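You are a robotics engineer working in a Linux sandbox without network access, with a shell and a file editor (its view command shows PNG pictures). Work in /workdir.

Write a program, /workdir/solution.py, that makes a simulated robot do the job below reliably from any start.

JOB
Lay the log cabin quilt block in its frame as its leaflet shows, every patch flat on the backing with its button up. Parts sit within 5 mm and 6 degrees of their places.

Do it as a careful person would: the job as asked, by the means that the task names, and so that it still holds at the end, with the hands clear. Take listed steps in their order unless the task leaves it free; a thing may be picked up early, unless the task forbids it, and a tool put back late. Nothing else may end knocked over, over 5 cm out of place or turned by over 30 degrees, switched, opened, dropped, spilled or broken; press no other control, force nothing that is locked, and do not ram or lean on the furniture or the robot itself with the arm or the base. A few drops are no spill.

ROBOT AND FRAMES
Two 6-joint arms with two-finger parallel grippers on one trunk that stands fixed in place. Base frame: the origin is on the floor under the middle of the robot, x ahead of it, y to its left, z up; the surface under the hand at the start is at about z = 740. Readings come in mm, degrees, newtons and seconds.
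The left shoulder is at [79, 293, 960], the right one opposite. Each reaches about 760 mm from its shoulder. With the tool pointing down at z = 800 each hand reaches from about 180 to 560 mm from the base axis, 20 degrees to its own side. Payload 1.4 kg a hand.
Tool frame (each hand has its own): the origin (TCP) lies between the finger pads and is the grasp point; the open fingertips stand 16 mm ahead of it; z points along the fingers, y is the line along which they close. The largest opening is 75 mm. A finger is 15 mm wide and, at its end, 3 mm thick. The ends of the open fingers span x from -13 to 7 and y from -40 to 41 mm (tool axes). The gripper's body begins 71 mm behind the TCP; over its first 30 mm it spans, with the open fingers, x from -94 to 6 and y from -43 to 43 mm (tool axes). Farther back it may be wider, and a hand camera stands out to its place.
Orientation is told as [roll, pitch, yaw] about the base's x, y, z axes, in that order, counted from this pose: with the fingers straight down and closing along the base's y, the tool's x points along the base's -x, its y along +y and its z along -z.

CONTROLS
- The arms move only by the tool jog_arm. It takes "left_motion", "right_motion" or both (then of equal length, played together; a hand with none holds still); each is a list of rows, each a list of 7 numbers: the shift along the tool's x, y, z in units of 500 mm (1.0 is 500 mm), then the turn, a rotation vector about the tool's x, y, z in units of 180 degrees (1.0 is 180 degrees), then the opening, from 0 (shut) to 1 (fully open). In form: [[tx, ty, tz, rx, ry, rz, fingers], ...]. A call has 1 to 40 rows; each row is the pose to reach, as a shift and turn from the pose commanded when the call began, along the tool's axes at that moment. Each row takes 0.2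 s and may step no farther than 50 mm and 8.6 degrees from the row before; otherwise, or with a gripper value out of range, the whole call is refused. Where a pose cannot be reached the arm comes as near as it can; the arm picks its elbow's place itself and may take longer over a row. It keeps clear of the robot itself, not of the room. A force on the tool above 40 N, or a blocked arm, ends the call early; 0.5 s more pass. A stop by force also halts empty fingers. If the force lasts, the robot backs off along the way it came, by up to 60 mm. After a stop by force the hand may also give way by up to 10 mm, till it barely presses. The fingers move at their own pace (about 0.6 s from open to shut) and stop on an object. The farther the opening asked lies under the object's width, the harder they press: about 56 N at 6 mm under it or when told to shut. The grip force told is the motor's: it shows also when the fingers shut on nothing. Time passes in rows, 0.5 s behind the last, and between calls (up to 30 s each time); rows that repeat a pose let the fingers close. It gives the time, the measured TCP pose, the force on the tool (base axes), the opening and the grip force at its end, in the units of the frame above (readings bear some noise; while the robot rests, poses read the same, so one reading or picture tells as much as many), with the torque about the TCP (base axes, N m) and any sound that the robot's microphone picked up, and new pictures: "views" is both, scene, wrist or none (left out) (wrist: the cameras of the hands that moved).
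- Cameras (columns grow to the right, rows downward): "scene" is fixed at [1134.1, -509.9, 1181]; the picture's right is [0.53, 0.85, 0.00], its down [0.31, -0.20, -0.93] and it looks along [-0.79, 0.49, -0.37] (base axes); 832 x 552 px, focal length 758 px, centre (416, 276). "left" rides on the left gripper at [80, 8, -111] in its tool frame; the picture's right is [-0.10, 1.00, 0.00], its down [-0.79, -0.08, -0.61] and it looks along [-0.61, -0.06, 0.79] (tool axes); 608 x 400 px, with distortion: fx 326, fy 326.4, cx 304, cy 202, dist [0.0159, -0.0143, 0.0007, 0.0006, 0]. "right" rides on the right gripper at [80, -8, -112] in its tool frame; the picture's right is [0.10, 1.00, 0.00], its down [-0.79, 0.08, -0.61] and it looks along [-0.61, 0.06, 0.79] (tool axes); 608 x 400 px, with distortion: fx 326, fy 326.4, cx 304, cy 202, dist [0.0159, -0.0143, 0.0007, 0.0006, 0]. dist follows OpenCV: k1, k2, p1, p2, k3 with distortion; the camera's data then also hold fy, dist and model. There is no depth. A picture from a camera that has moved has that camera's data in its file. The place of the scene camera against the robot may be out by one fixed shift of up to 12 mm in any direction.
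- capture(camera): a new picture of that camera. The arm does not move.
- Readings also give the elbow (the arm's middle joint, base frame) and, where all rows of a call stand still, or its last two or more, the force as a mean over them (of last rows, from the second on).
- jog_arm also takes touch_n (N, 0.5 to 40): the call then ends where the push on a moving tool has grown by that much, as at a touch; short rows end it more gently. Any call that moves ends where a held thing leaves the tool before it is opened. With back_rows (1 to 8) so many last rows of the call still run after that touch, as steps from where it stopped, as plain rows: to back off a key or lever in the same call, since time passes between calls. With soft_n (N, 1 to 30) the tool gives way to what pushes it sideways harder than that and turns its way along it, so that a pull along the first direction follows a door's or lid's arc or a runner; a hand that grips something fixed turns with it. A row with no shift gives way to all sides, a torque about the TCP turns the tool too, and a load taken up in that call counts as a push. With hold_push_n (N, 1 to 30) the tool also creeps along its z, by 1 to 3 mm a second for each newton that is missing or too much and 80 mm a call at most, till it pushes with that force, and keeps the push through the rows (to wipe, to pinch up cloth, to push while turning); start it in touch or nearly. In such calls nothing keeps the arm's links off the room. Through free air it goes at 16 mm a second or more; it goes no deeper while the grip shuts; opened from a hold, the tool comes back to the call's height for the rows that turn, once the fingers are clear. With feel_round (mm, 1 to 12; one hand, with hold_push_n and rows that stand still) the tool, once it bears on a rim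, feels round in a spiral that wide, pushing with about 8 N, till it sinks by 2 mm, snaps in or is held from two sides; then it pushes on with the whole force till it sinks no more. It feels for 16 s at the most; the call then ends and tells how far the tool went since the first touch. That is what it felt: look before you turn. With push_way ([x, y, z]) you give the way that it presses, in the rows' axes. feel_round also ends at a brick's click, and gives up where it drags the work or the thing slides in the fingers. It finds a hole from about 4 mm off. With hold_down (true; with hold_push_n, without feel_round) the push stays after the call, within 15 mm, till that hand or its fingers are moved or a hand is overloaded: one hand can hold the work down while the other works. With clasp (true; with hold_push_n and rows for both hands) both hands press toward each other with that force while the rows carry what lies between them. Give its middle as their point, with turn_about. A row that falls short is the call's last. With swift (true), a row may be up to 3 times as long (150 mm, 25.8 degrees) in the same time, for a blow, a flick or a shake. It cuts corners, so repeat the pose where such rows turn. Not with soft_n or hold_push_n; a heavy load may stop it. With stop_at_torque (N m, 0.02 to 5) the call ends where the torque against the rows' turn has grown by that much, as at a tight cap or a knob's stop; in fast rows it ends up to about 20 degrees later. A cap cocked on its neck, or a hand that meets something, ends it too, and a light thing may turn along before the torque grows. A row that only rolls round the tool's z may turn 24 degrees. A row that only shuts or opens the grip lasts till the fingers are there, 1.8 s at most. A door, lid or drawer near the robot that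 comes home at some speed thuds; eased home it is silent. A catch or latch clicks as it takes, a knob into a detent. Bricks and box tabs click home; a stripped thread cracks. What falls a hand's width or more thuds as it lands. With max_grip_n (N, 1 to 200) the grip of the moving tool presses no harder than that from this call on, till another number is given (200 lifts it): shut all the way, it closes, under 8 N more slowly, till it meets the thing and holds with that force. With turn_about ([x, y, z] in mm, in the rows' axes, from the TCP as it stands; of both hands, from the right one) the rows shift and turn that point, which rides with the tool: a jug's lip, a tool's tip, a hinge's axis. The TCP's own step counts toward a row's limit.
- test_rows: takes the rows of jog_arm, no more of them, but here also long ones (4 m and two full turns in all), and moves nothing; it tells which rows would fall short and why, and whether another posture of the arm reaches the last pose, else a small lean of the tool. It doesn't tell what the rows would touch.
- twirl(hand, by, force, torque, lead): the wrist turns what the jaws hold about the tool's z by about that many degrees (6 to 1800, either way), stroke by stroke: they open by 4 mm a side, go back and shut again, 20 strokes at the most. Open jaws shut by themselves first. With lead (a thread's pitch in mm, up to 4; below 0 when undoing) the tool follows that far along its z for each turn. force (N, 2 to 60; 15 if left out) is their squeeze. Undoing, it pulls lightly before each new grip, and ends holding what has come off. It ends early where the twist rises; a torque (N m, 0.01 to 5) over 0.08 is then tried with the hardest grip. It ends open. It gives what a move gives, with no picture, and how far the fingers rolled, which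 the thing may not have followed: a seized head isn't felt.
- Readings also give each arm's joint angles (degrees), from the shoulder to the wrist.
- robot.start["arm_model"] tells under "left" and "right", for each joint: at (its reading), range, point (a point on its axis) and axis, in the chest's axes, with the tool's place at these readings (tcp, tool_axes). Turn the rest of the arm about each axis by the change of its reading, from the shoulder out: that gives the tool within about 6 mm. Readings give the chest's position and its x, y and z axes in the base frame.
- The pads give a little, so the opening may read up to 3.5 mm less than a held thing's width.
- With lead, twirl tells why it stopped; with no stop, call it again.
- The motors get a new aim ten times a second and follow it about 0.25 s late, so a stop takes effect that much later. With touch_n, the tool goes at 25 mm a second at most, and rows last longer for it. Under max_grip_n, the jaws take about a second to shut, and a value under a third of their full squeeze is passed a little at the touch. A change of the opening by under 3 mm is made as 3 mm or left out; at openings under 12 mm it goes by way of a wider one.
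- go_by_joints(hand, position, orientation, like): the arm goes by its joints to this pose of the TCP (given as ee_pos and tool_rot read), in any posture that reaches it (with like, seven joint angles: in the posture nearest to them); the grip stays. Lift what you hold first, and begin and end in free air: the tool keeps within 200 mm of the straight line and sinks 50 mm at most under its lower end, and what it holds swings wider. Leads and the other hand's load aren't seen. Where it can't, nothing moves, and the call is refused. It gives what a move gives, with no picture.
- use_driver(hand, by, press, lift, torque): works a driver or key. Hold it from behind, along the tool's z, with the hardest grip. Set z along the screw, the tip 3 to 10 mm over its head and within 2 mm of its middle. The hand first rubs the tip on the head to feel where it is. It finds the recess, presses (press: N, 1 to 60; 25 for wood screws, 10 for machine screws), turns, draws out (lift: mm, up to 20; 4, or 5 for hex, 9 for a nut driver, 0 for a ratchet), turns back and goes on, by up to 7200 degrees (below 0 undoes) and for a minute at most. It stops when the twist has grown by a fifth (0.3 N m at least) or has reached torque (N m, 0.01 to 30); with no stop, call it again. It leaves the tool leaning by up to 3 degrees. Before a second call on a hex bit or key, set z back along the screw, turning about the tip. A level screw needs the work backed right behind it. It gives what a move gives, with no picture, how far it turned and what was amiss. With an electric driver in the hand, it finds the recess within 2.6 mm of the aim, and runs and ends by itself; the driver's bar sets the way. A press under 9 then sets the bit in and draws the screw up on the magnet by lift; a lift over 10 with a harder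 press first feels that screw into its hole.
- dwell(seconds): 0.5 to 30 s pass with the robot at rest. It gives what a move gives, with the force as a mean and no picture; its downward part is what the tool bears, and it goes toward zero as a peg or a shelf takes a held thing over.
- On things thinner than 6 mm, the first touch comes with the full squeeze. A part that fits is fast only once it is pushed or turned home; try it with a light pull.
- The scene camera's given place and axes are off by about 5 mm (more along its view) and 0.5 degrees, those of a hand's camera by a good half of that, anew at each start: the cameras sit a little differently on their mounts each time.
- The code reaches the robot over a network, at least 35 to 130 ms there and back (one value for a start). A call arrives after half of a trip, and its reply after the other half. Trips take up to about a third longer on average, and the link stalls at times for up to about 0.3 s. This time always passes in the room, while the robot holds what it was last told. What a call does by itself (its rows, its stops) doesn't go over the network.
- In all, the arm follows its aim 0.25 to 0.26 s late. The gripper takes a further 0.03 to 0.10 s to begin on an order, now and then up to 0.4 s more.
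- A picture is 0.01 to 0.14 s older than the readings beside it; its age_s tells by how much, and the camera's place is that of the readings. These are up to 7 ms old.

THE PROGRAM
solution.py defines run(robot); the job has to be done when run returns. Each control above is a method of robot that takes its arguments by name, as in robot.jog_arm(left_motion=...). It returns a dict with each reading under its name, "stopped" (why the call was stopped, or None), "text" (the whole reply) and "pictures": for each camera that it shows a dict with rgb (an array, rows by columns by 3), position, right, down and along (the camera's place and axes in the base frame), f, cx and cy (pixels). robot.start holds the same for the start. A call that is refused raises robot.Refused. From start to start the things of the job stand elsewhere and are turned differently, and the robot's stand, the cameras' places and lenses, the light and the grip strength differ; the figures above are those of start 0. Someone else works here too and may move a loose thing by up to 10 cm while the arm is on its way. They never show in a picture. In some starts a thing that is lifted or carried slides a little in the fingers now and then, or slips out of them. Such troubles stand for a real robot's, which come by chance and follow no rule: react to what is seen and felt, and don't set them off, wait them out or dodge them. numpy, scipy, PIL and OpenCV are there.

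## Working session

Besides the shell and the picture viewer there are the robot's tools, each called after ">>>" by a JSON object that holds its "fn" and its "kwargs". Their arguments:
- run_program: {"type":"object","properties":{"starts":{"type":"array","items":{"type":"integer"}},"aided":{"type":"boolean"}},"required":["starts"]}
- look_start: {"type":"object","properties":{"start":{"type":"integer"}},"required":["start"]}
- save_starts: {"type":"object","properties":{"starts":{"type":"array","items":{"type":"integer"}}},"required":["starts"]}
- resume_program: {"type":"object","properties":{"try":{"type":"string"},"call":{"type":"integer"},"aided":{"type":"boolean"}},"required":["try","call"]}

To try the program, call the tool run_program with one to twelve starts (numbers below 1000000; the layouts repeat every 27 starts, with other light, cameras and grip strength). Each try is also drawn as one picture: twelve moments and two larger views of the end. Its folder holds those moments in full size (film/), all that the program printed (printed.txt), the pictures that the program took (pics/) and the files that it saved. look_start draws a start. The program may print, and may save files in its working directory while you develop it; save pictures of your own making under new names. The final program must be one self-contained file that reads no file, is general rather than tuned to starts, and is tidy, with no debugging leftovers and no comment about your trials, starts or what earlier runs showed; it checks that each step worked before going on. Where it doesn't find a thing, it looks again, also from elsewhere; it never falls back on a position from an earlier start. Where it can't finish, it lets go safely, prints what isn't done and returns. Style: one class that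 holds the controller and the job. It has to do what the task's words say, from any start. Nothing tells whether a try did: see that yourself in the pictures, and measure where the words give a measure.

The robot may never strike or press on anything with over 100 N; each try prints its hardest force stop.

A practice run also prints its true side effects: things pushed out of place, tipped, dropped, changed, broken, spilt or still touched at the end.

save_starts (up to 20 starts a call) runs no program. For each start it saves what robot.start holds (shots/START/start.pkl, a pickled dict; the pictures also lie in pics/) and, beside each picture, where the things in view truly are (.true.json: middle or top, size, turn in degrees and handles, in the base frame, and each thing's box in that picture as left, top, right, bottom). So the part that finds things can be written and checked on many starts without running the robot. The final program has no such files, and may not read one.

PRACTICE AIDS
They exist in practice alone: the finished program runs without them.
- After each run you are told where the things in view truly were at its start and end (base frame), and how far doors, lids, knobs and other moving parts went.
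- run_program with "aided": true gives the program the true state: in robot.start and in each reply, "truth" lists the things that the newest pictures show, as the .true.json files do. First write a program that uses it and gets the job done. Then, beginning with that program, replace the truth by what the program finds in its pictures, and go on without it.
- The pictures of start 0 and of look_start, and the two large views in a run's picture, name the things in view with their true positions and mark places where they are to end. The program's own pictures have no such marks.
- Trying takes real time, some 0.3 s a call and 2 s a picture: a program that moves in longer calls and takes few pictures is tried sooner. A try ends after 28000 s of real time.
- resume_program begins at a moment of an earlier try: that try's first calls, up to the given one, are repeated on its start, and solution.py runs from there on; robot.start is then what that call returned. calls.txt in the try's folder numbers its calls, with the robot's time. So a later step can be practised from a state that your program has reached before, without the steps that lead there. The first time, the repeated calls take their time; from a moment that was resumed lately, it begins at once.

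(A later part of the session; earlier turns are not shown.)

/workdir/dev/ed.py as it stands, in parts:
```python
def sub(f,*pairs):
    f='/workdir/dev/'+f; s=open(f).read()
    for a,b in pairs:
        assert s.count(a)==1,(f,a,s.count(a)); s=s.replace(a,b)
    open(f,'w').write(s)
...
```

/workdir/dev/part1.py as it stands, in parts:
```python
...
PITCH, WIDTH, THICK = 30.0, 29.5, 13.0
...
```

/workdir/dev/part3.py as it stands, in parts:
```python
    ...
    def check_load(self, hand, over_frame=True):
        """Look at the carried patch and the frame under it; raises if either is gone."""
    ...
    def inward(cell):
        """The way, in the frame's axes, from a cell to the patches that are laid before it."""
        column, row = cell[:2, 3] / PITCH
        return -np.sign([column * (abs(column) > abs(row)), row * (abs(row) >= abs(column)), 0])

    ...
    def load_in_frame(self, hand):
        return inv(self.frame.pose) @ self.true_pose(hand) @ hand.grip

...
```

```bash
cd /workdir && cat dev/part3.py
```

```text
    # ---- Looking for things

    def survey(self):
        """Find the leaflet, calibrate both hands and map the table, the frame and the patches."""
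        start = self.robot.start
        first = [self.make_view(start["pictures"][hand.name], hand) for hand in self.hands]
        found = [self.search_leaflet(view) for view in [self.make_view(start["pictures"]["scene"])] + first]
        spot, score = max(found, key=lambda result: result[1])
        if score > 0.33:
            self.leaflet = planar(spot[0], spot[1], TABLE, spot[2])
        for hand in self.hands:
            self.jog(hand, self.line(hand, hand.command, raised(hand.command, 5)))
        rounds = ([(640, -110), (480, -200), (250, -200), (250, -20), (400, -20)],
                  [(240, 230), (400, 140), (580, 70)])
        for hand, points, view in zip(self.hands, rounds, first):
            views = []
            for point in points:
                pose = self.view_from(hand, point, 270)
                if pose is not None:
                    self.travel(hand, pose, FULL_OPENING)
                    views.append(self.snapshot(hand))
            self.calibrate(hand, [view] + views)
            for view in views:
                self.observe(view, [thing for thing in self.things() if thing.pose is None])
            for view in views:
                self.map_table(self.develop(view))
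        for thing in self.things():
            if thing.pose is None:
                self.find(thing)
            self.paint(self.bare, self.footprint(thing, margin=22), 1)

    def things(self):
        return [self.frame] + self.patches

    def find(self, thing, hand=None):
        """Look for a thing where it was, then round about, then all over the table."""
        sweep = [(x, y) for x in (230, 370, 510, 650) for y in (-260, -90, 80, 250)]
        if thing.pose is None:
            spots = [(point, 230, turn) for turn in (40, -40) for point in sweep]
        else:
            place = thing.pose[:2, 3]
            spots = [(place, 270, 0), (place, 230, 60), (place, 230, -60)]
            spots += [(point, 230, 0) for point in sorted(sweep, key=lambda point: norm(point - place))]
        for point, height, turn in spots:
            for hand in sorted(self.hands, key=lambda hand: norm(hand.base[:2] - point) + 150 * hand.parked):
                pose = self.view_from(hand, point, height, turn)
                if pose is not None:
                    self.travel(hand, pose, FULL_OPENING)
                    if self.look(hand, thing):
                        return
                    break
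        raise LookupError(f"the {thing.name} is nowhere to be seen")

    # ---- Planning

    @staticmethod
    def grips(point, yaws, tilts):
        """Tool poses, in a thing's axes, whose fingertips hold an upright at this point and end level with it."""
        yaws, tilts = (grid.ravel() for grid in np.meshgrid(yaws, tilts))
        poses, lean = tool_poses(np.zeros(3), yaws, tilts), np.radians(tilts)
        pads = np.column_stack([np.clip(tilts / 10, -4, 4), 0 * lean - 1, 0 * lean + 11])
        poses[:, :3, 3] = point - np.einsum("nij,nj->ni", poses[:, :3, :3], pads)
        poses[:, 2, 3] = point[2] + 16 * np.cos(lean) + 7 * abs(np.sin(lean))
        return poses, yaws, tilts

    def reach_cost(self, hand, poses, margin):
        return self.strain(hand, poses, margin) + self.strain(hand, raised(poses, HOVER), margin)

    def button_grips(self, hand, patch, margin):
        """The ways for the hand to take the patch by its button: tool poses in its axes, their tilts and costs."""
        grips, yaws, tilts = self.grips(np.array([0, 0, 1.0]), np.arange(0, 360, 10), np.arange(-30, 46, 5))
        costs = self.reach_cost(hand, patch.pose @ grips, margin) + (tilts / 22) ** 2
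        costs += 0.3 * np.cos(np.radians(yaws)) ** 2 * (patch.length > 60)
        usable = np.isfinite(costs)
        return grips[usable], tilts[usable], costs[usable]

    def plan_lay(self, patch, margin):
        """The best (hand, grip, cell) to carry the patch straight into its cell, if there is any."""
        best = (np.inf, None)
        for hand in self.hands:
            grips, tilts, costs = self.button_grips(hand, patch, margin)
            upright = (tilts >= -10) & (tilts <= 20)
            grips, costs = grips[upright], costs[upright] + 0.4 * hand.parked
            for flip in range(0, 360, patch.period) if len(grips) else ():
                cell = patch.cell @ planar(yaw=flip)
                poses = [self.frame.pose @ pose @ grips for pose in self.way_in(patch, cell)]
                total = costs + self.reach_cost(hand, poses[0], margin) + self.strain(hand, poses[-1], margin)
                if total.min() < best[0]:
                    best = (total.min(), (hand, grips[total.argmin()], cell))
        return best[1]

    def plan_aside(self, patch, place, keep_clear):
        """A (hand, grip, pose) that puts the patch on free table, from where it can be laid in a frame at place."""
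        free = self.paint(self.open_table(), keep_clear, 0)
        for other in self.things():
            if other is not patch:
                self.paint(free, self.footprint(other, margin=6), 0)
        layers, options = self.layers(place), []
        for yaw in range(0, patch.period, 30):
            outline = self.footprint(patch, planar(yaw=yaw), 12) / MAP_CELL
            kernel = cv2.fillConvexPoly(np.zeros((51, 51), np.uint8), np.int32(np.round(outline + 25)), 1)
            cells = np.argwhere(cv2.erode(free, kernel, borderValue=0)[::4, ::4])[:, ::-1] * 4
            for point in MAP_CORNER + cells * MAP_CELL:
                reach = min(abs(norm(point - hand.base[:2]) - 380) for hand in layers)
                options.append((norm(point - patch.pose[:2, 3]) / 300 + (reach / 110) ** 4, *point, yaw))
        choices = {hand.name: self.button_grips(hand, patch, 6) for hand in self.hands}
        best, tried = (np.inf, None), 0
        for cost, x, y, yaw in sorted(options):
            if cost > best[0] or (tried > 60 and best[1]):
                break
            for hand in self.hands:
                grips, _, costs = choices[hand.name]
                if not len(grips) or norm((x, y) - hand.base[:2]) > 660 or x < 240:
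                    continue
                tried += 1
                for flip in range(0, 360, patch.period):
                    pose = planar(x, y, TABLE + THICK, yaw + flip)
                    total = cost + costs + 0.4 * hand.parked + self.reach_cost(hand, pose @ grips, 15)
                    if total.min() < best[0]:
                        best = (total.min(), (hand, grips[total.argmin()], pose))
        if not best[1]:
            raise RuntimeError(f"there is no way to move the {patch.name} patch aside")
        return best[1]

    def layers(self, place, spare=0.0):
        """The hands that can lay every patch in a frame at this pose."""
        if place[0, 3] < 330 - spare:
            return []
        if self.leaflet is not None:
            x, y = (inv(self.leaflet) @ place)[:2, 3]
            if np.hypot(max(abs(x) - LEAFLET_HALF, 0), max(-y, y - LEAFLET_DEPTH, 0)) < 160 - spare:
                return []
        return [hand for hand in self.hands if 300 - spare < norm(place[:2, 3] - hand.base[:2]) < 468 + spare]

    def plan_draw(self, place, margin):
        """The best (hand, grip) to draw the frame by its rim to this pose, if there is any."""
        middle, best = (RIM_IN + RIM_OUT) / 2, (np.inf, None)
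        holds = [(planar(yaw=turn) @ planar(along, side * middle), tilt)
                 for turn in range(0, 360, 90) for side in (-1, 1) for along in (-58, -30, 0) for tilt in range(0, 51, 5)]
        grips = np.array([hold @ self.grips(np.array([0, 0, 3.0]), [0], [tilt])[0][0] for hold, tilt in holds])
        tilts = np.array([tilt for _, tilt in holds])
        for hand in self.hands:
            costs = self.reach_cost(hand, self.frame.pose @ grips, margin) + (tilts / 28) ** 4 + 0.4 * hand.parked
            costs = costs + self.reach_cost(hand, place @ grips, 15)
            for index in np.argsort(costs)[:8]:
                way = self.line(hand, self.frame.pose @ grips[index], place @ grips[index])
                if costs[index] < best[0] and self.slack(hand, way).min() > 0:
                    best = (costs[index], (hand, grips[index]))
        return best[1]

    def corridor(self, place, margin):
        return np.vstack([self.footprint(self.frame, pose, margin) for pose in (self.frame.pose, place)])

    def in_the_way(self, place, margin):
        """The loose patches that the frame would meet on its way to this pose."""
        shift = place[:2, 3] - self.frame.pose[:2, 3]
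        ahead = self.corridor(place, margin) + margin * shift / (norm(shift) + 1e-9)
        return [patch for patch in self.patches if patch.in_frame is None and self.overlap(self.footprint(patch), ahead)]

    def plan_place(self):
        """Where to draw the frame so that it can be filled and few patches have to be moved first."""
        frame, options = self.frame.pose, []
        table = self.paint(self.open_table(), self.footprint(self.frame, margin=12), 1)
        handy = {(hand.name, patch.name): (abs(self.button_grips(hand, patch, 15)[1]) <= 25).any()
                 for hand in self.hands for patch in self.patches}
        for x, y, turn in np.mgrid[330:600:15, -330:331:15, -30:31:15].reshape(3, -1).T:
            place = planar(x, y, frame[2, 3], heading(frame) + turn)
            layers = self.layers(place)
            if not layers or (self.paint(0 * table, self.corridor(place, 0), 1) > table).any():
                continue
            blocking = [patch.name for patch in self.in_the_way(place, 12)]
            moves = sum(patch.name in blocking or not any(handy[hand.name, patch.name] for hand in layers)
                        for patch in self.patches if patch.in_frame is None)
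            reach = min(norm(place[:2, 3] - hand.base[:2]) for hand in layers)
            options.append((moves + reach / 70 + gap(frame, place)[0] / 250 + abs(turn) / 40, x, y, turn))
        for margin in (8, -10):
            for _, x, y, turn in sorted(options)[:150]:
                place = planar(x, y, frame[2, 3], heading(frame) + turn)
                if self.plan_draw(place, margin):
                    return place
        raise RuntimeError("there is no way to draw the frame within reach")

    # ---- Handling

    def expect(self, hand, thing):
        """Look at a thing that ought to be under the hand; if it is not, find it and give up this step."""
        if not self.look(hand, thing):
            self.lost = thing
            raise RuntimeError(f"the {thing.name} was not where expected")

    def approach(self, hand, thing, grip, opening, heights):
        """Come down over a thing by these heights, guided by the camera."""
        self.travel(hand, raised(thing.pose @ grip, HOVER), opening)
        self.expect(hand, thing)
        for height in heights:
            for _ in range(3):
                goal = raised(thing.pose @ grip, height)
                if self.slack(hand, self.corrected(hand, goal, -1)) < -1:
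                    raise RuntimeError(f"the {thing.name} is out of this grip's reach")
                rise = self.true_pose(hand)[2, 3] - goal[2, 3]
                if norm((self.true_pose(hand) - goal)[:2, 3]) > 4 and rise > 8:
                    self.shift(hand, raised(goal, rise), 16)
                self.settle(hand, goal, 1.5, 3)
                seen = self.look(hand, thing)
                if not seen or norm((self.true_pose(hand) - thing.pose @ grip)[:2, 3]) < 1.5 + height / 8:
                    break

    def shut_on(self, hand, thing):
        self.set_fingers(hand, 0.0)
        if not 8 < hand.opening < 19:
            self.lost = thing
            raise RuntimeError(f"the fingers missed the {thing.name}")

    def pick(self, hand, patch, grip):
        """Rest the fingertips on the patch, take it by its button and lift it."""
        self.approach(hand, patch, grip, BUTTON_OPENING, (22, 8))
        self.shift(hand, raised(patch.pose @ grip, -4), 4)
        self.shut_on(hand, patch)
        tool = self.true_pose(hand)
        hand.load, hand.origin = patch, patch.pose
        hand.grip = inv(tool) @ raised(patch.pose, (tool - patch.pose @ grip)[2, 3])
        hand.grip[1, 3] += -1 - carry(hand.grip, (0, 0, 5))[1]
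        patch.in_frame = None
        self.jog(hand, self.line(hand, hand.command, raised(hand.reading, HOVER + 4), 10))
        self.check_load(hand, False)

    def check_load(self, hand, over_frame=True):
        """Look at the carried patch and the frame under it; raises if either is gone."""
        wanted = [self.frame] * over_frame
        seen = hand.opening < 8 or self.look(hand, *wanted) or self.look(hand, *wanted)
        if hand.opening < 8:
            raise RuntimeError(f"the {hand.load.name} patch slipped from the fingers")
        if not seen:
            self.lost = self.frame
            raise RuntimeError("the frame was not where expected")

    def let_go(self, hand, opening=23.0):
        """Open the fingers with the hand at ease, and rise."""
        patch, hand.load = hand.load, None
        if patch:
            pose = self.true_pose(hand) @ hand.grip
            self.record(patch, level(pose, self.floor_under(pose) + THICK), hand.looked)
        self.jog(hand, self.line(hand, hand.command, raised(hand.reading, -1), 5))
        self.set_fingers(hand, opening)
        self.jog(hand, self.line(hand, hand.command, raised(hand.command, HOVER + 4), 10))

    def put_down(self, hand, pose):
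        self.travel(hand, raised(pose, HOVER) @ inv(hand.grip))
        self.check_load(hand, False)
        self.settle(hand, raised(pose, 8) @ inv(hand.grip), 2.5, 2)
        self.shift(hand, raised(pose, -3) @ inv(hand.grip), 4)
        self.let_go(hand)

    def set_aside(self, patch, place, keep_clear):
        hand, grip, pose = self.plan_aside(patch, place, keep_clear)
        self.pick(hand, patch, grip)
        self.put_down(hand, pose)
        self.expect(hand, patch)

    def bring_frame(self):
        """Clear a way for the frame and draw it within reach."""
        place = self.plan_place()
        for _ in self.patches:
            blocking = self.in_the_way(place, 10)
            if not blocking:
                break
            nearest = min(blocking, key=lambda patch: patch.pose[0, 3])
            self.set_aside(nearest, place, self.corridor(place, 22))
        plan = self.plan_draw(place, 8) or self.plan_draw(place, -10)
        if not plan:
            raise RuntimeError("the frame's rim is out of reach")
        hand, grip = plan
        before = self.frame.pose
        self.approach(hand, self.frame, grip, 44.0, (22, 0))
        self.shut_on(hand, self.frame)
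        if gap(before, self.frame.pose)[0] > 35 and self.in_the_way(place, 0):
            raise RuntimeError("the frame is no longer where its way was cleared")
        goal = self.corrected(hand, place @ inv(self.frame.pose) @ self.true_pose(hand), -1)
        self.record(self.frame, place, None)
        self.jog(hand, self.line(hand, hand.command, goal, 12))
        self.settle(hand, self.corrected(hand, goal), 6, 2)
        self.let_go(hand, 44.0)
        self.find(self.frame)
        for patch in self.patches:
            self.paint(self.bare, self.footprint(patch, margin=10), 1)

    @staticmethod
    def inward(cell):
        """The way, in the frame's axes, from a cell to the patches that are laid before it."""
        column, row = cell[:2, 3] / PITCH
        return -np.sign([column * (abs(column) > abs(row)), row * (abs(row) >= abs(column)), 0])

    def way_in(self, patch, cell):
        """The poses, in the frame's axes, through which a patch goes into its cell: above, beside, against and in.

        It comes down a little outside and slides in against those laid before. One that goes next to the rim dips its
        inner edge, so that it pushes them together while its outer edge glides off the rim.
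        """
        inward = self.inward(cell)
        at_rim = abs(cell[:2, 3]).max() > 1.5 * PITCH
        depths = [(carry(other.in_frame, corners(other.half, WIDTH / 2)) - cell[:3, 3]) @ inward
                  for other in self.patches if other.in_frame is not None and other is not patch]
        outside = np.clip(WIDTH / 2 - np.min(depths, initial=WIDTH / 2), 0, 8) + 4
        # An end that would meet the rim is kept off it; the next strip pushes it home.
        along = cell[:3, 3] - inward * (cell[:3, 3] @ inward) - (0, 0, THICK)
        foot = cell[:3, 3] - (0, 0, THICK) - 2.2 * np.sign(along) * (patch.length == 4 * PITCH)
        dip = Rotation.from_rotvec(np.cross((0, 0, 1), inward) * 7 * at_rim, degrees=True).as_matrix()
        push, height = (2.0, RIM_TOP) if at_rim else (0.0, 4.0)
        stops = ((dip, -outside, THICK + 7), (dip, -outside, height), (dip, push, height), (np.eye(3), push, 0))
        return [rigid(turn @ cell[:3, :3], foot + inward * slide + (0, 0, up)) @ planar(z=THICK)
                for turn, slide, up in stops]

    def load_in_frame(self, hand):
        return inv(self.frame.pose) @ self.true_pose(hand) @ hand.grip

    def tool_for(self, hand, pose):
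        """The tool pose that brings the carried patch to this pose in the frame's axes."""
        return self.frame.pose @ pose @ inv(hand.grip)

    def align(self, hand, pose, tolerance, rounds):
        """Bring the carried patch to a pose in the frame's axes, guided by the camera."""
        for _ in range(rounds):
            self.settle(hand, self.tool_for(hand, pose), 0.7 * tolerance, 3)
            self.check_load(hand)
            off = untwist(inv(pose) @ self.load_in_frame(hand))
            if norm(off[:2]) < tolerance and abs(off[2]) < 2 * tolerance and abs(off[5]) < tolerance * 50 / hand.load.half:
                break

    def press(self, hand, poses):
        """Lead the carried patch through these poses in the frame's axes; the soft arm gives way to what it meets."""
        for pose in poses:
            goal = self.corrected(hand, self.tool_for(hand, pose), -1)
            self.jog(hand, self.line(hand, hand.command, raised(goal, -PRESS), 2.5))
        self.check_load(hand)
        return self.load_in_frame(hand)[2, 3] < THICK + 2.5

    def lay(self, hand, patch, grip, cell):
        self.pick(hand, patch, grip)
        above = self.way_in(patch, cell)[0]
        self.travel(hand, self.tool_for(hand, raised(above, 24)))
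        self.check_load(hand)
        for _ in range(3):
            above, beside, against, home = self.way_in(patch, cell)
            self.settle(hand, self.tool_for(hand, raised(above, 10)), 2.5, 2)
            self.align(hand, above, 1.5, 3)
            self.settle(hand, self.tool_for(hand, beside), 1.5, 2)
            self.align(hand, against, 1.0, 3)
            if self.press(hand, [home]):
                break
            rocking = [planar(*self.inward(cell) * 2) @ home @ twist(np.array([5, 0, 0, 0, 1.5, 0]) * sign)
                       for sign in (1, -1, 0)]
            if self.press(hand, rocking):
                break
            self.jog(hand, self.line(hand, hand.command, raised(hand.command, 25), 6))
        else:
            raise RuntimeError(f"the {patch.name} patch does not go into its place")
        self.let_go(hand)
        self.inspect(hand)

    def inspect(self, hand):
        """Look at the block from above, and from elsewhere for any patch that does not show."""
        laid = [patch for patch in self.patches if patch.in_frame is not None]
        pose = self.view_from(hand, self.frame.pose[:2, 3], 220)
        if pose is not None:
            self.travel(hand, pose, FULL_OPENING)
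        self.look(hand, self.frame, *laid)
        for patch in [patch for patch in laid if patch.seen is not hand.looked]:
            self.find(patch)

    # ---- The job

    def misplacement(self, patch):
        """How far the patch is from its cell, in mm and degrees."""
        if patch.in_frame is None:
            return np.inf, np.inf
        off = inv(patch.cell) @ patch.in_frame
        return norm(off[:2, 3]), abs(wrap(heading(off), patch.period))

    def is_laid(self, patch):
        distance, angle = self.misplacement(patch)
        return distance < 6 and angle < 8

    def step(self):
        """Do the next thing that the block needs; tells whether it is finished."""
        if self.lost:
            self.find(self.lost)
            self.lost = None
        waiting = [patch for patch in self.patches if not self.is_laid(patch)]
        if not waiting:
            return True
        if not self.layers(self.frame.pose, 25):
            self.bring_frame()
            return False
        patch = waiting[0]
        plan = self.plan_lay(patch, 10) or self.plan_lay(patch, 3)
        if plan:
            self.lay(plan[0], patch, *plan[1:])
        else:
            self.set_aside(patch, self.frame.pose, self.footprint(self.frame, margin=10))
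        return False

    def recover(self):
        """After a step that failed: put back what a hand holds, and rise."""
        for hand in self.hands:
            if hand.load and hand.opening > 8:
                self.put_down(hand, hand.origin)
            elif hand.load or hand.reading[2, 3] < TABLE + THICK + 40:
                self.lost = hand.load or self.lost
                self.let_go(hand, BUTTON_OPENING)

    def do_job(self):
        self.survey()
        for _ in range(24):
            try:
                if self.step():
                    break
            except RuntimeError as trouble:
                print(f"Trying again: {trouble}.")
                self.recover()
        for hand in self.hands:
            self.park(hand)


def run(robot):
    QuiltLayer(robot).do_job()
```

```bash
cd /workdir && sed -n 262,310p dev/part1.py; cat dev/debug.py; cat dev/build.py; cat dev/tr.sh; cat dev/t_plan.py
```

```text
        colours = [self.lookup(view.raw, self.project(view, ground))[self.sample(view, ground)[1] > 0] for view in views]
        white = np.median(np.vstack(colours), 0)
        hand.white = np.float32(white / white[1])
        fields = [-np.log(blur(view.raw.max(2).astype(np.float32), 0.8) + 10) for view in views]
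        share, nudges = np.linspace(0.12, 0.88, 8)[:, None], [twist(step) for step in np.eye(6) * 0.01]
        spread, change = np.array([2, 2, 3, 0.25, 0.25, 0.25]), np.zeros(6)
        for radius in (22, 14, 8, 5, 3, 3, 3):
            mount, rows, misses = hand.mount @ twist(change), [], []
            for view, field in zip(views, fields):
                outline = self.finger_outline(view.opening)
                points = (outline[:, :-1, None] * (1 - share) + outline[:, 1:, None] * share).reshape(-1, 3)
                along = np.diff(self.project(view, outline, mount), axis=1) * np.array([-1, 1])[:, None, None]
                normals = np.repeat((along[..., ::-1] * (1, -1) / norm(along, axis=2, keepdims=True)), 8, 1)
                normals, pixels = normals.reshape(-1, 2), self.project(view, points, mount)
                miss, fall = self.edge_offsets(field, pixels, normals, radius)
                slopes = [((self.project(view, points, mount @ nudge) - pixels) * normals).sum(1) for nudge in nudges]
                rows.append(np.column_stack(slopes)[fall > 0.08] / 0.01)
                misses.append(miss[fall > 0.08])
            rows, misses, step = np.vstack(rows), np.concatenate(misses), np.zeros(6)
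            for _ in range(6):
                weighed = rows.T / np.hypot(1, (misses - rows @ step) / 0.7) / len(views)
                step = np.linalg.solve(weighed @ rows + np.diag(spread ** -2), weighed @ misses - change / spread ** 2)
            change += step
        hand.mount = hand.mount @ twist(change)

    # ---- Measuring poses

    @staticmethod
    def appearance(patch, eye, alone):
        """How the patch looks from eye, drawn in the plane of its top, and which of that drawing can be trusted."""
        margin = 14
        points = lattice(patch.length / 2 + margin, PITCH / 2 + margin)[..., :2]
        slant = (points - eye[:2]) / max(eye[2], 30)
        layers = [(np.array([patch.half, WIDTH / 2]) - abs(points + slant * depth)).min(2)
                  for depth in (0, 1, 4, 8, THICK - 1)]
        solid = np.max(layers[1:], 0) - 0.15
        top = np.minimum(layers[0], solid)
        button = BUTTON_RADIUS - np.min([norm(points - slant * height, axis=2)
                                         for height in np.linspace(0, BUTTON_HEIGHT - 4, 5)], 0)
        image = np.ones(points.shape[:2] + (3,))
        face = cv2.copyMakeBorder(patch.print, *[margin] * 4, cv2.BORDER_REPLICATE)
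        for depth, colour in ((solid, patch.print.mean((0, 1)) * 0.7), (top, face),
                              (button, 0.85 * patch.print[15, patch.length // 2])):
            image += np.clip(depth + 0.5, 0, 1)[..., None] * (colour - image)
        if patch.length > PITCH:
            area = solid > -4 if alone else top > 1
        elif alone:
            area = (solid > -4) & ((top > 0) | (solid < 1.5))
        else:
import pickle, time, traceback, inspect
np.set_printoptions(precision=1, suppress=True, linewidth=200)


class Tap:
    def __init__(s, robot):
        s.r, s.start, s.Refused, s.log, s.clock = robot, robot.start, robot.Refused, [], 0

    def __getattr__(s, name):
        def call(**kw):
            reply = getattr(s.r, name)(**kw)
            s.clock = reply.get("clock", s.clock)
            keep = {k: v for k, v in reply.items() if k != "text" or reply.get("stopped") or "out of reach" in v}
            keep["pictures"] = {c: {**p, "rgb": cv2.imencode(".png", p["rgb"])[1]} for c, p in reply.get("pictures", {}).items()}
            s.log.append((name, kw, keep))
            return reply
        return call


class Debug(QuiltLayer):
    out, states = [], {}

    def say(s, *a):
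        s.out.append(f"{len(s.robot.log)} " + " ".join(str(x) for x in a))

    def observe(s, view, wanted=()):
        s.states[len(s.robot.log)] = pickle.dumps(({k: v for k, v in vars(s).items() if k in ("hands", "patches", "frame", "leaflet")}, view.hand.name, [w.name for w in wanted]))
        t = time.time(); seen = super().observe(view, wanted); h = view.hand; tool = view.camera @ inv(h.mount)
        line = f"look {h.name[0]} {tool[:3, 3].round().astype(int)} e{h.error} op{view.opening} " + ",".join(x.name[:2] for x in seen)
        if h.load:
            rel = untwist(inv(h.load.cell) @ inv(s.frame.pose) @ tool @ h.grip @ planar(yaw=h.load.period * round((heading(s.frame.pose @ h.load.cell) - heading(tool @ h.grip)) / h.load.period)))
            c = h.load.cell[:3, :3]; line += f" held{h.grip[:3, 3]} " + (f"cell{np.r_[c @ rel[:3], rel[3:]]}" if norm(rel[:2]) < 40 else "")
        for w in wanted if len(wanted) < 3 else ():
            if w.pose is not None and not h.load:
                line += f" {w.name}@{(inv(tool) @ w.pose)[:3, 3]}" if w is not s.frame else f" frame{w.pose[:2, 3]} {heading(w.pose):.1f}"
        s.say(line, f"{time.time() - t:.1f}s")
        return seen

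    def block(s):
        s.say("block", " ".join(f"{p.name[:2]}{np.r_[(p.in_frame - p.cell)[:2, 3], wrap(heading(p.in_frame) - heading(p.cell), p.period)]}" for p in s.patches if p.in_frame is not None))

    def lay(s, hand, patch, *a):
        s.say("LAY", patch.name, hand.name, f"tilt {np.degrees(np.arccos(-a[0][2, 2])):.0f} yaw {heading(a[0]):.0f}")
        super().lay(hand, patch, *a); s.block()

    def set_aside(s, patch, *a):
        s.say("ASIDE", patch.name); super().set_aside(patch, *a)

    def plan_place(s):
        p = super().plan_place(); s.say("PLACE", p[:2, 3], heading(p)); return p

    def survey(s):
        super().survey(); s.say("MAP", [(t.name[:2], *t.pose[:2, 3].round().astype(int).tolist(), round(heading(t.pose))) for t in s.things()])

    def recover(s):
        s.say("RECOVER", traceback.format_exc().strip().split("\n")[-1]); super().recover()

    def press(s, hand, poses):
        s.say("PRESS", len(poses)); return super().press(hand, poses)


def run(robot):
    tap = Tap(robot); q = Debug(tap); t = time.time()
    try:
        q.do_job()
    except Exception:
        q.say(traceback.format_exc()); print(traceback.format_exc()[-600:])
    finally:
        open("trace.txt", "w").write("\n".join(q.out) + "\n")
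        pickle.dump((robot.start, tap.log), open("log.pkl", "wb"))
        pickle.dump(q.states, open("states.pkl", "wb"))
        print(len(tap.log), "calls", round(time.time() - t), "s")
import base64,sys,textwrap,os
D=os.path.dirname(os.path.abspath(__file__))
def blob(f): return '"""\n'+'\n'.join(textwrap.wrap(base64.b64encode(open(f'{D}/{f}','rb').read()).decode(),120))+'\n"""'
def source(parts):
    s=''.join(open(f'{D}/{p}').read() for p in parts if os.path.exists(f'{D}/{p}'))
    return s+f'\n\n# The nine prints side by side at 1 mm a pixel, as a JPEG picture.\nPRINTS = {blob("prints.jpg")}\n\n# The face of the leaflet at 8 mm a pixel, as a JPEG picture.\nLEAFLET = {blob("leaflet.jpg")}\n'
def load():
    open(f'{D}/_sol.py','w').write(source(['part1.py','part2.py','part3.py'])); import importlib; sys.path.insert(0,D); return importlib.import_module('_sol')
if __name__=='__main__':
    s=source(['part1.py','part2.py','part3.py'])
    for extra in sys.argv[1:]: s+='\n\n'+open(f'{D}/{extra}').read()
    compile(s,'solution.py','exec'); open(f'{D}/../solution.py','w').write(s); print(len(s.split('\n')),'lines')
#!/bin/bash
# usage: tr.sh RUN [grep-pattern] [from] [to]
cat /workdir/runs/$1*/trace.txt | awk -v a=${3:-0} -v b=${4:-99999} '($1+0>=a && $1+0<=b)' | grep -E "${2:-.}" | sed 's/look //; s/ [0-9.]*s$//; s/  */ /g; s/\[ /[/g' | cut -c1-${W:-170}
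import sys,time; sys.path.insert(0,'dev')
import build; S=build.load()
from vis import *
from types import SimpleNamespace as NS
np.set_printoptions(precision=0,suppress=True,linewidth=200)
def world(s):
    d=pickle.load(open(f'shots/{s}/start.pkl','rb')); t=truth(s); rob=NS(start=d); q=S.QuiltLayer(rob)
    for p,x in zip(q.patches,[x for x in t if 'patch' in x['name']]): p.pose=S.planar(*x['centre'][:2],753,x['yaw']+90)
    f=[x for x in t if 'frame' in x['name']][0]; q.frame.pose=S.planar(*f['centre'][:2],746,f['yaw'])
    sp,sc=q.search_leaflet(q.make_view(d['pictures']['scene'])); q.leaflet=S.planar(sp[0],sp[1],740,sp[2])
    q.paint(q.bare,np.array([(165,-345),(800,-345),(800,450),(165,450)]),1)
    def jog(hand,poses,opening=None,**k):
        hand.command=hand.reading=poses[-1]; q.rows+=len(poses)
    q.jog=jog; q.rows=0
    return q
if __name__=='__main__':
  for s in map(int,sys.argv[1:]) if sys.argv[1:] else range(27):
    if s==3: continue
    t0=time.time(); q=world(s); out=[]
    def go(h,a,b):
        q.travel(h,S.raised(a,S.HOVER)); q.travel(h,S.raised(b,S.HOVER))
    def aside(p,place,keep):
        h,g,pose=q.plan_aside(p,place,keep); go(h,p.pose@g,pose@g); p.pose=pose; out.append(f'[{p.name[:2]}{h.name[0]}{np.degrees(np.arccos(-g[2,2])):.0f}]')
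    try:
        for h,pts in zip(q.hands,([(640,-110),(480,-200),(250,-200),(250,-20),(400,-20)],[(240,230),(400,140),(580,70)])):
            for pt in pts:
                v=q.view_from(h,pt,270)
                if v is None: out.append(f'noview{pt}')
                else: q.travel(h,v)
        if not q.layers(q.frame.pose,25):
            place=q.plan_place(); out.append(str(place[:2,3]))
            for _ in range(9):
                b=q.in_the_way(place,10)
                if not b: break
                aside(min(b,key=lambda p:p.pose[0,3]),place,q.corridor(place,22))
            h,g=q.plan_draw(place,8) or q.plan_draw(place,-10); go(h,q.frame.pose@g,place@g); out.append(f'F{h.name[0]}{np.degrees(np.arccos(-g[2,2])):.0f}'); q.frame.pose=place
        for p in q.patches:
            for _ in range(3):
                pl=q.plan_lay(p,10) or q.plan_lay(p,3)
                if pl: break
                aside(p,q.frame.pose,q.footprint(q.frame,margin=10))
            h,g,c=pl; go(h,p.pose@g,q.frame.pose@c@g); p.pose=q.frame.pose@c; p.in_frame=c; out.append(f'{h.name[0]}{np.degrees(np.arccos(-g[2,2])):.0f}')
    except Exception as e: out.append(repr(e))
    print(s,*out,q.rows,f'{time.time()-t0:.0f}s',flush=True)
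```

```bash
cd /workdir && cat dev/ed.py && python - <<'E'
import sys; sys.path.insert(0,'dev')
from ed import sub
sub('dev/part3.py',
("""        self.check_load(hand)
        return self.load_in_frame(hand)[2, 3] < THICK + 2.5
""","""        hand.doubt = hand.doubt + np.diag([4.0, 0, 0])
        self.check_load(hand)
        return self.load_in_frame(hand)[2, 3] < THICK + (3.2 if self.at_rim(poses[-1]) else 4.5)
"""),
("""    def way_in(self, patch, cell):
""","""    @staticmethod
    def at_rim(cell):
        return abs(cell[:2, 3]).max() > 1.5 * PITCH

    def way_in(self, patch, cell):
"""),
("""        inward = self.inward(cell)
        at_rim = abs(cell[:2, 3]).max() > 1.5 * PITCH
""","""        inward, at_rim = self.inward(cell), self.at_rim(cell)
"""))
E
python dev/build.py debug.py; (nohup python dev/t_plan.py > dev/plan.txt 2>&1 &)
```

```text
def sub(f,*pairs):
    f='/workdir/dev/'+f; s=open(f).read()
    for a,b in pairs:
        assert s.count(a)==1,(f,a,s.count(a)); s=s.replace(a,b)
    open(f,'w').write(s)
def cut(f,a,b,new):
    f='/workdir/dev/'+f; s=open(f).read(); assert s.count(a)==1,(a,s.count(a)); i=s.index(a); j=s.index(b,i+1) if b else len(s); open(f,'w').write(s[:i]+new+s[j:])
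1474 linesTraceback (most recent call last):
  File "<stdin>", line 3, in <module>
  File "/workdir/dev/ed.py", line 2, in sub
    f='/workdir/dev/'+f; s=open(f).read()
                           ~~~~^^^
FileNotFoundError: [Errno 2] No such file or directory: '/workdir/dev/dev/part3.py'
```

>>> {"fn": "run_program", "kwargs": {"starts": [23], "aided": true}}

```text
start 23: the program ran to its end; ended at 1520 s after 1085 calls; force stops 0; side effects: none; picture: runs/013_start23/film.png
truly, at the start (base frame, mm): quilt block frame middle [397.0, -129.0, 749.0], turned 132.0 degrees; square patch middle [267.0, 60.0, 753.0], turned 173.0 degrees; square patch middle [562.0, -199.0, 753.0], turned -152.0 degrees; strip patch middle [469.0, 232.0, 753.0], turned -160.0 degrees; strip patch middle [580.0, 277.0, 753.0], turned -78.0 degrees; strip patch middle [334.0, 272.0, 753.0], turned 95.0 degrees; strip patch middle [417.0, 47.0, 753.0], turned -90.0 degrees; strip patch middle [596.0, 175.0, 753.0], turned -26.0 degrees; strip patch middle [472.0, 111.0, 753.0], turned 96.0 degrees; strip patch middle [575.0, 54.0, 753.0], turned -93.0 degrees; thread guide bar middle [458.0, -370.0, 746.0], turned -90.0 degrees; cone stand base middle [587.0, -385.0, 748.0], turned -90.0 degrees; mast thumb nut middle [445.0, -495.0, 747.0], turned -90.0 degrees; spool pin middle [490.0, -550.0, 796.0], turned -90.0 degrees; spool pin middle [535.0, -550.0, 796.0], turned -90.0 degrees
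truly, at the end (base frame, mm): quilt block frame middle [397.0, -128.0, 749.0], turned 132.0 degrees; square patch middle [400.0, -129.0, 761.0], turned 42.0 degrees; square patch middle [366.0, -115.0, 761.0], turned 131.0 degrees; strip patch middle [424.0, -111.0, 761.0], turned -138.0 degrees; strip patch middle [437.0, -160.0, 761.0], turned -56.0 degrees; strip patch middle [370.0, -165.0, 761.0], turned 47.0 degrees; strip patch middle [356.0, -83.0, 761.0], turned -48.0 degrees; strip patch middle [436.0, -80.0, 761.0], turned -138.0 degrees; strip patch middle [472.0, 111.0, 753.0], turned 96.0 degrees; strip patch middle [575.0, 54.0, 753.0], turned -93.0 degrees; thread guide bar middle [458.0, -370.0, 746.0], turned -90.0 degrees; spool pin middle [490.0, -550.0, 796.0], turned -90.0 degrees; mast thumb nut middle [445.0, -495.0, 747.0], turned -90.0 degrees; spool pin middle [535.0, -550.0, 796.0], turned -90.0 degrees; cone stand base middle [587.0, -385.0, 748.0], turned -90.0 degrees; spool pin middle [580.0, -550.0, 796.0], turned -90.0 degrees
Trying again: the right arm is held back.
Trying again: the right arm is held back.
Trying again: the fingers missed the yellow.
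Trying again: the right arm is held back.
Trying again: the right arm is held back.
Trying again: the right arm is held back.
Trying again: the right arm is held back.
Trying again: the right arm is held back.
Trying again: the right arm is held back.
Trying again: the yellow patch does not go into its place.
Trying again: the right arm is held back.
Trying again: the right arm is held back.
Trying again: the right arm is held back.
Trying again: the right arm is held back.
1085 calls 1433 s
```

```bash
cd /workdir; cat dev/plan.txt | cut -c1-220; dev/tr.sh 013 'LAY|ASIDE|RECOVER|block|PRESS|MAP' | cut -c1-200
```

```text
0 [ 480. -195.] [pir0] [pur10] Fl35 r10 [yel0] r5 r5 r0 r5 r0 r10 r10 r0 840 2s
/workdir/dev/t_plan.py:42: RuntimeWarning: invalid value encountered in arccos
  h,g,c=pl; go(h,p.pose@g,q.frame.pose@c@g); p.pose=q.frame.pose@c; p.in_frame=c; out.append(f'{h.name[0]}{np.degrees(np.arccos(-g[2,2])):.0f}')
1 [ 420. -225.] [pir5] [pur35] [crr0] Fl25 rnan r0 r0 r0 r0 r5 r0 r5 [pur35] r0 827 2s
2 [ 510. -210.] [rer0] [pir0] Fr30 r0 r5 RuntimeError('there is no free way for the left hand') 406 2s
4 [ 390. -180.] [grr0] [crl0] [rel15] [pul15] RuntimeError('there is no way to move the pink patch aside') 356 3s
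5 [465.  75.] [crl0] [pul25] Fl30 l5 l0 l15 l5 l5 l15 l5 r20 r20 654 2s
6 [330. -75.] [whr0] [crr5] [yer0] [grl10] [pur35] [rer5] Fl30 l5 r0 r0 r5 r0 r5 r0 l5 r0 1013 3s
7 [ 435. -150.] [whr0] [pul20] [crr5] [rer20] Fr30 r0 r0 r0 r0 r5 r0 r0 r20 r10 844 2s
8 [345. -60.] [crr0] [pur20] Fl20 r10 l0 r0 r0 r10 r5 r5 r0 r5 726 2s
9 [330. -75.] [crl0] [pur0] [grr20] Fl40 l0 lnan l15 l10 RuntimeError('there is no free way for the left hand') 523 3s
10 [330.  75.] [tel0] [crr0] [whr5] [pur25] Fl15 l0 r0 r5 l5 l5 r20 r15 l0 r5 932 3s
11 [ 480. -210.] [ter0] Fr45 RuntimeError('there is no way to move the red patch aside') 233 1s
12 [ 450. -225.] [pir5] [whr0] Fr20 r0 r0 r0 r5 r20 r0 r5 [grl45] r0 [pul20] r0 859 2s
13 [ 450. -210.] [yer0] [pur20] [rer0] [whr30] Fr30 r0 r0 r5 r10 r0 r0 r20 r0 r5 798 2s
14 [ 375. -210.] [pir0] [yer0] [ter5] [grr5] [rer0] [pur30] Fr45 rnan r0 r0 r5 r0 r0 [crr25] r0 r5 r5 1002 2s
15 [ 420. -225.] [pul30] [pir5] Fr15 [rel25] r0 [yel5] r0 [whr25] r0 r0 r10 r5 r5 r5 [pul30] r0 1041 3s
16 [ 450. -225.] [pir0] [ter30] Fr25 [rel5] r0 r5 r0 r0 r0 r0 r5 r20 r0 816 2s
17 [ 360. -225.] [whr0] [pir5] [blr0] Fr40 r0 r0 r0 [tel30] r0 r0 r0 r0 r20 [pul20] r0 977 2s
18 [405. -15.] [crl0] [blr30] [yer5] Fl30 r5 r0 r0 r20 r15 r0 r0 l5 l5 810 2s
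19 [ 480. -210.] [crr5] [pur10] Fl30 r0 r20 r5 r10 [bll0] r5 r10 r0 [grl0] r5 r0 887 2s
20 [ 480. -225.] [crr5] [pir5] Fr30 r0 r0 r0 r15 r20 r5 r0 r15 r5 677 2s
21 [ 510. -180.] [whr0] [pur20] Fr30 [rel30] r0 r20 r0 r5 r0 r15 r0 r20 r5 817 2s
22 [405. -15.] [crl0] [grr25] [whr0] [pul0] Fl25 r0 r0 r0 r5 r20 l0 r0 r5 l0 890 2s
23 r0 r5 l20 l20 [bll0] r5 r5 l20 l20 [pul25] r0 743 2s
24 [ 435. -225.] [crr5] [blr0] [pul10] [pir5] [rer30] Fr30 r0 r5 r0 r0 r0 r0 r5 r0 r20 927 2s
25 [ 510. -225.] [blr0] [rer0] [whr10] Fr25 r0 r0 r0 r5 r15 r10 r5 [grr20] r0 r20 828 2s
26 [ 405. -210.] [blr0] [pur30] [pir0] Fr35 r0 r5 r0 r0 r0 r0 r0 r10 [pur30] r0 803 2s
30 MAP [('fr', 400, -129, 39), ('re', 273, 55, -95), ('ye', 563, -206, -64), ('wh', 463, 230, -68), ('te', 573, 279, 13), ('bl', 331, 272, -173), ('pi', 417, 44, 2), ('cr
30 LAY red right tilt 0 yaw 10
58 PRESS 1
65 block re[2. 1.1 0.2]
65 LAY yellow right tilt 0 yaw -0
96 PRESS 1
103 block re[1.3 0.5 -0.4] ye[0.6 0.7 -1.1]
103 LAY white left tilt 20 yaw -170
133 PRESS 1
140 block re[-0.6 -1.9 1.4] ye[-0.5 0.3 0.2] wh[-0.1 -1.1 0.6]
140 ASIDE teal
166 LAY teal right tilt 5 yaw -60
197 PRESS 1
204 block re[0.5 0.3 0.4] ye[0.4 0.5 0. ] wh[0.3 -0.3 0.6] te[2.6 -2. 0.2]
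204 LAY blue left tilt 20 yaw -0
239 PRESS 1
249 block re[0.1 0.1 -0. ] ye[0.2 0.3 0.2] wh[0.1 -0.5 0.5] te[2.2 -2.1 0.1] bl[-0.7 -0.5 -0.4]
249 LAY pink right tilt 0 yaw 130
282 PRESS 1
289 block re[0.6 -3.4 0.8] ye[-0.1 -3.3 0.4] wh[0.6 -3.1 0.8] te[2.4 -3.2 0.4] bl[0.2 -4. 0.5] pi[0.5 -2.5 0.2]
289 LAY cream left tilt 20 yaw 140
323 PRESS 1
330 block re[-6.9 -4.9 -0.4] ye[-5.9 -5.4 -1.7] wh[-6.2 -1.5 -0.1] te[-6.7 -1.9 -0.3] bl[-6.3 -2.5 -0.6] pi[-6.5 -0.5 -0.3] cr[-6.1 -1.2 -0.7]
330 LAY red right tilt 0 yaw 40
365 PRESS 1
367 PRESS 3
392 PRESS 1
394 PRESS 3
419 PRESS 1
430 block re[-0.7 0.1 -0.8] ye[-8.4 1.6 -2.7] wh[1.5 -11.3 0.4] te[-5.4 -11.8 -2.4] bl[-9.3 -3.3 0.3] pi[-8.2 1.1 -0.1] cr[0.8 -3.7 0.1]
430 LAY yellow right tilt 0 yaw -40
460 RECOVER RuntimeError: the right arm is held back
468 LAY white right tilt 0 yaw -30
497 RECOVER RuntimeError: the right arm is held back
505 LAY yellow right tilt 0 yaw -40
517 RECOVER RuntimeError: the fingers missed the yellow
524 LAY yellow right tilt 0 yaw -150
553 RECOVER RuntimeError: the right arm is held back
561 LAY yellow right tilt 0 yaw -40
591 RECOVER RuntimeError: the right arm is held back
599 LAY yellow right tilt 0 yaw -150
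628 RECOVER RuntimeError: the right arm is held back
636 LAY yellow right tilt 0 yaw -150
666 RECOVER RuntimeError: the right arm is held back
674 LAY yellow right tilt 0 yaw -50
705 RECOVER RuntimeError: the right arm is held back
713 LAY yellow right tilt 0 yaw -150
743 RECOVER RuntimeError: the right arm is held back
751 LAY yellow right tilt 0 yaw -60
787 PRESS 1
789 PRESS 3
820 PRESS 1
822 PRESS 3
851 PRESS 1
853 PRESS 3
858 RECOVER RuntimeError: the yellow patch does not go into its place
866 LAY yellow right tilt 0 yaw -60
895 RECOVER RuntimeError: the right arm is held back
903 LAY red right tilt 0 yaw 40
937 PRESS 1
939 PRESS 3
963 PRESS 1
970 block re[2. -0.3 -0.8] ye[-12.8 1. -0. ] wh[2.3 -19.8 0.2] te[-5.6 -20.4 -7.7] bl[-13.5 -8.6 4.5] pi[-2.5 0.9 -0.1] cr[1.4 -4.7 0.1]
970 LAY yellow right tilt 0 yaw -40
998 RECOVER RuntimeError: the right arm is held back
1006 LAY yellow right tilt 0 yaw -40
1036 RECOVER RuntimeError: the right arm is held back
1044 LAY yellow right tilt 0 yaw -40
1075 RECOVER RuntimeError: the right arm is held back
```

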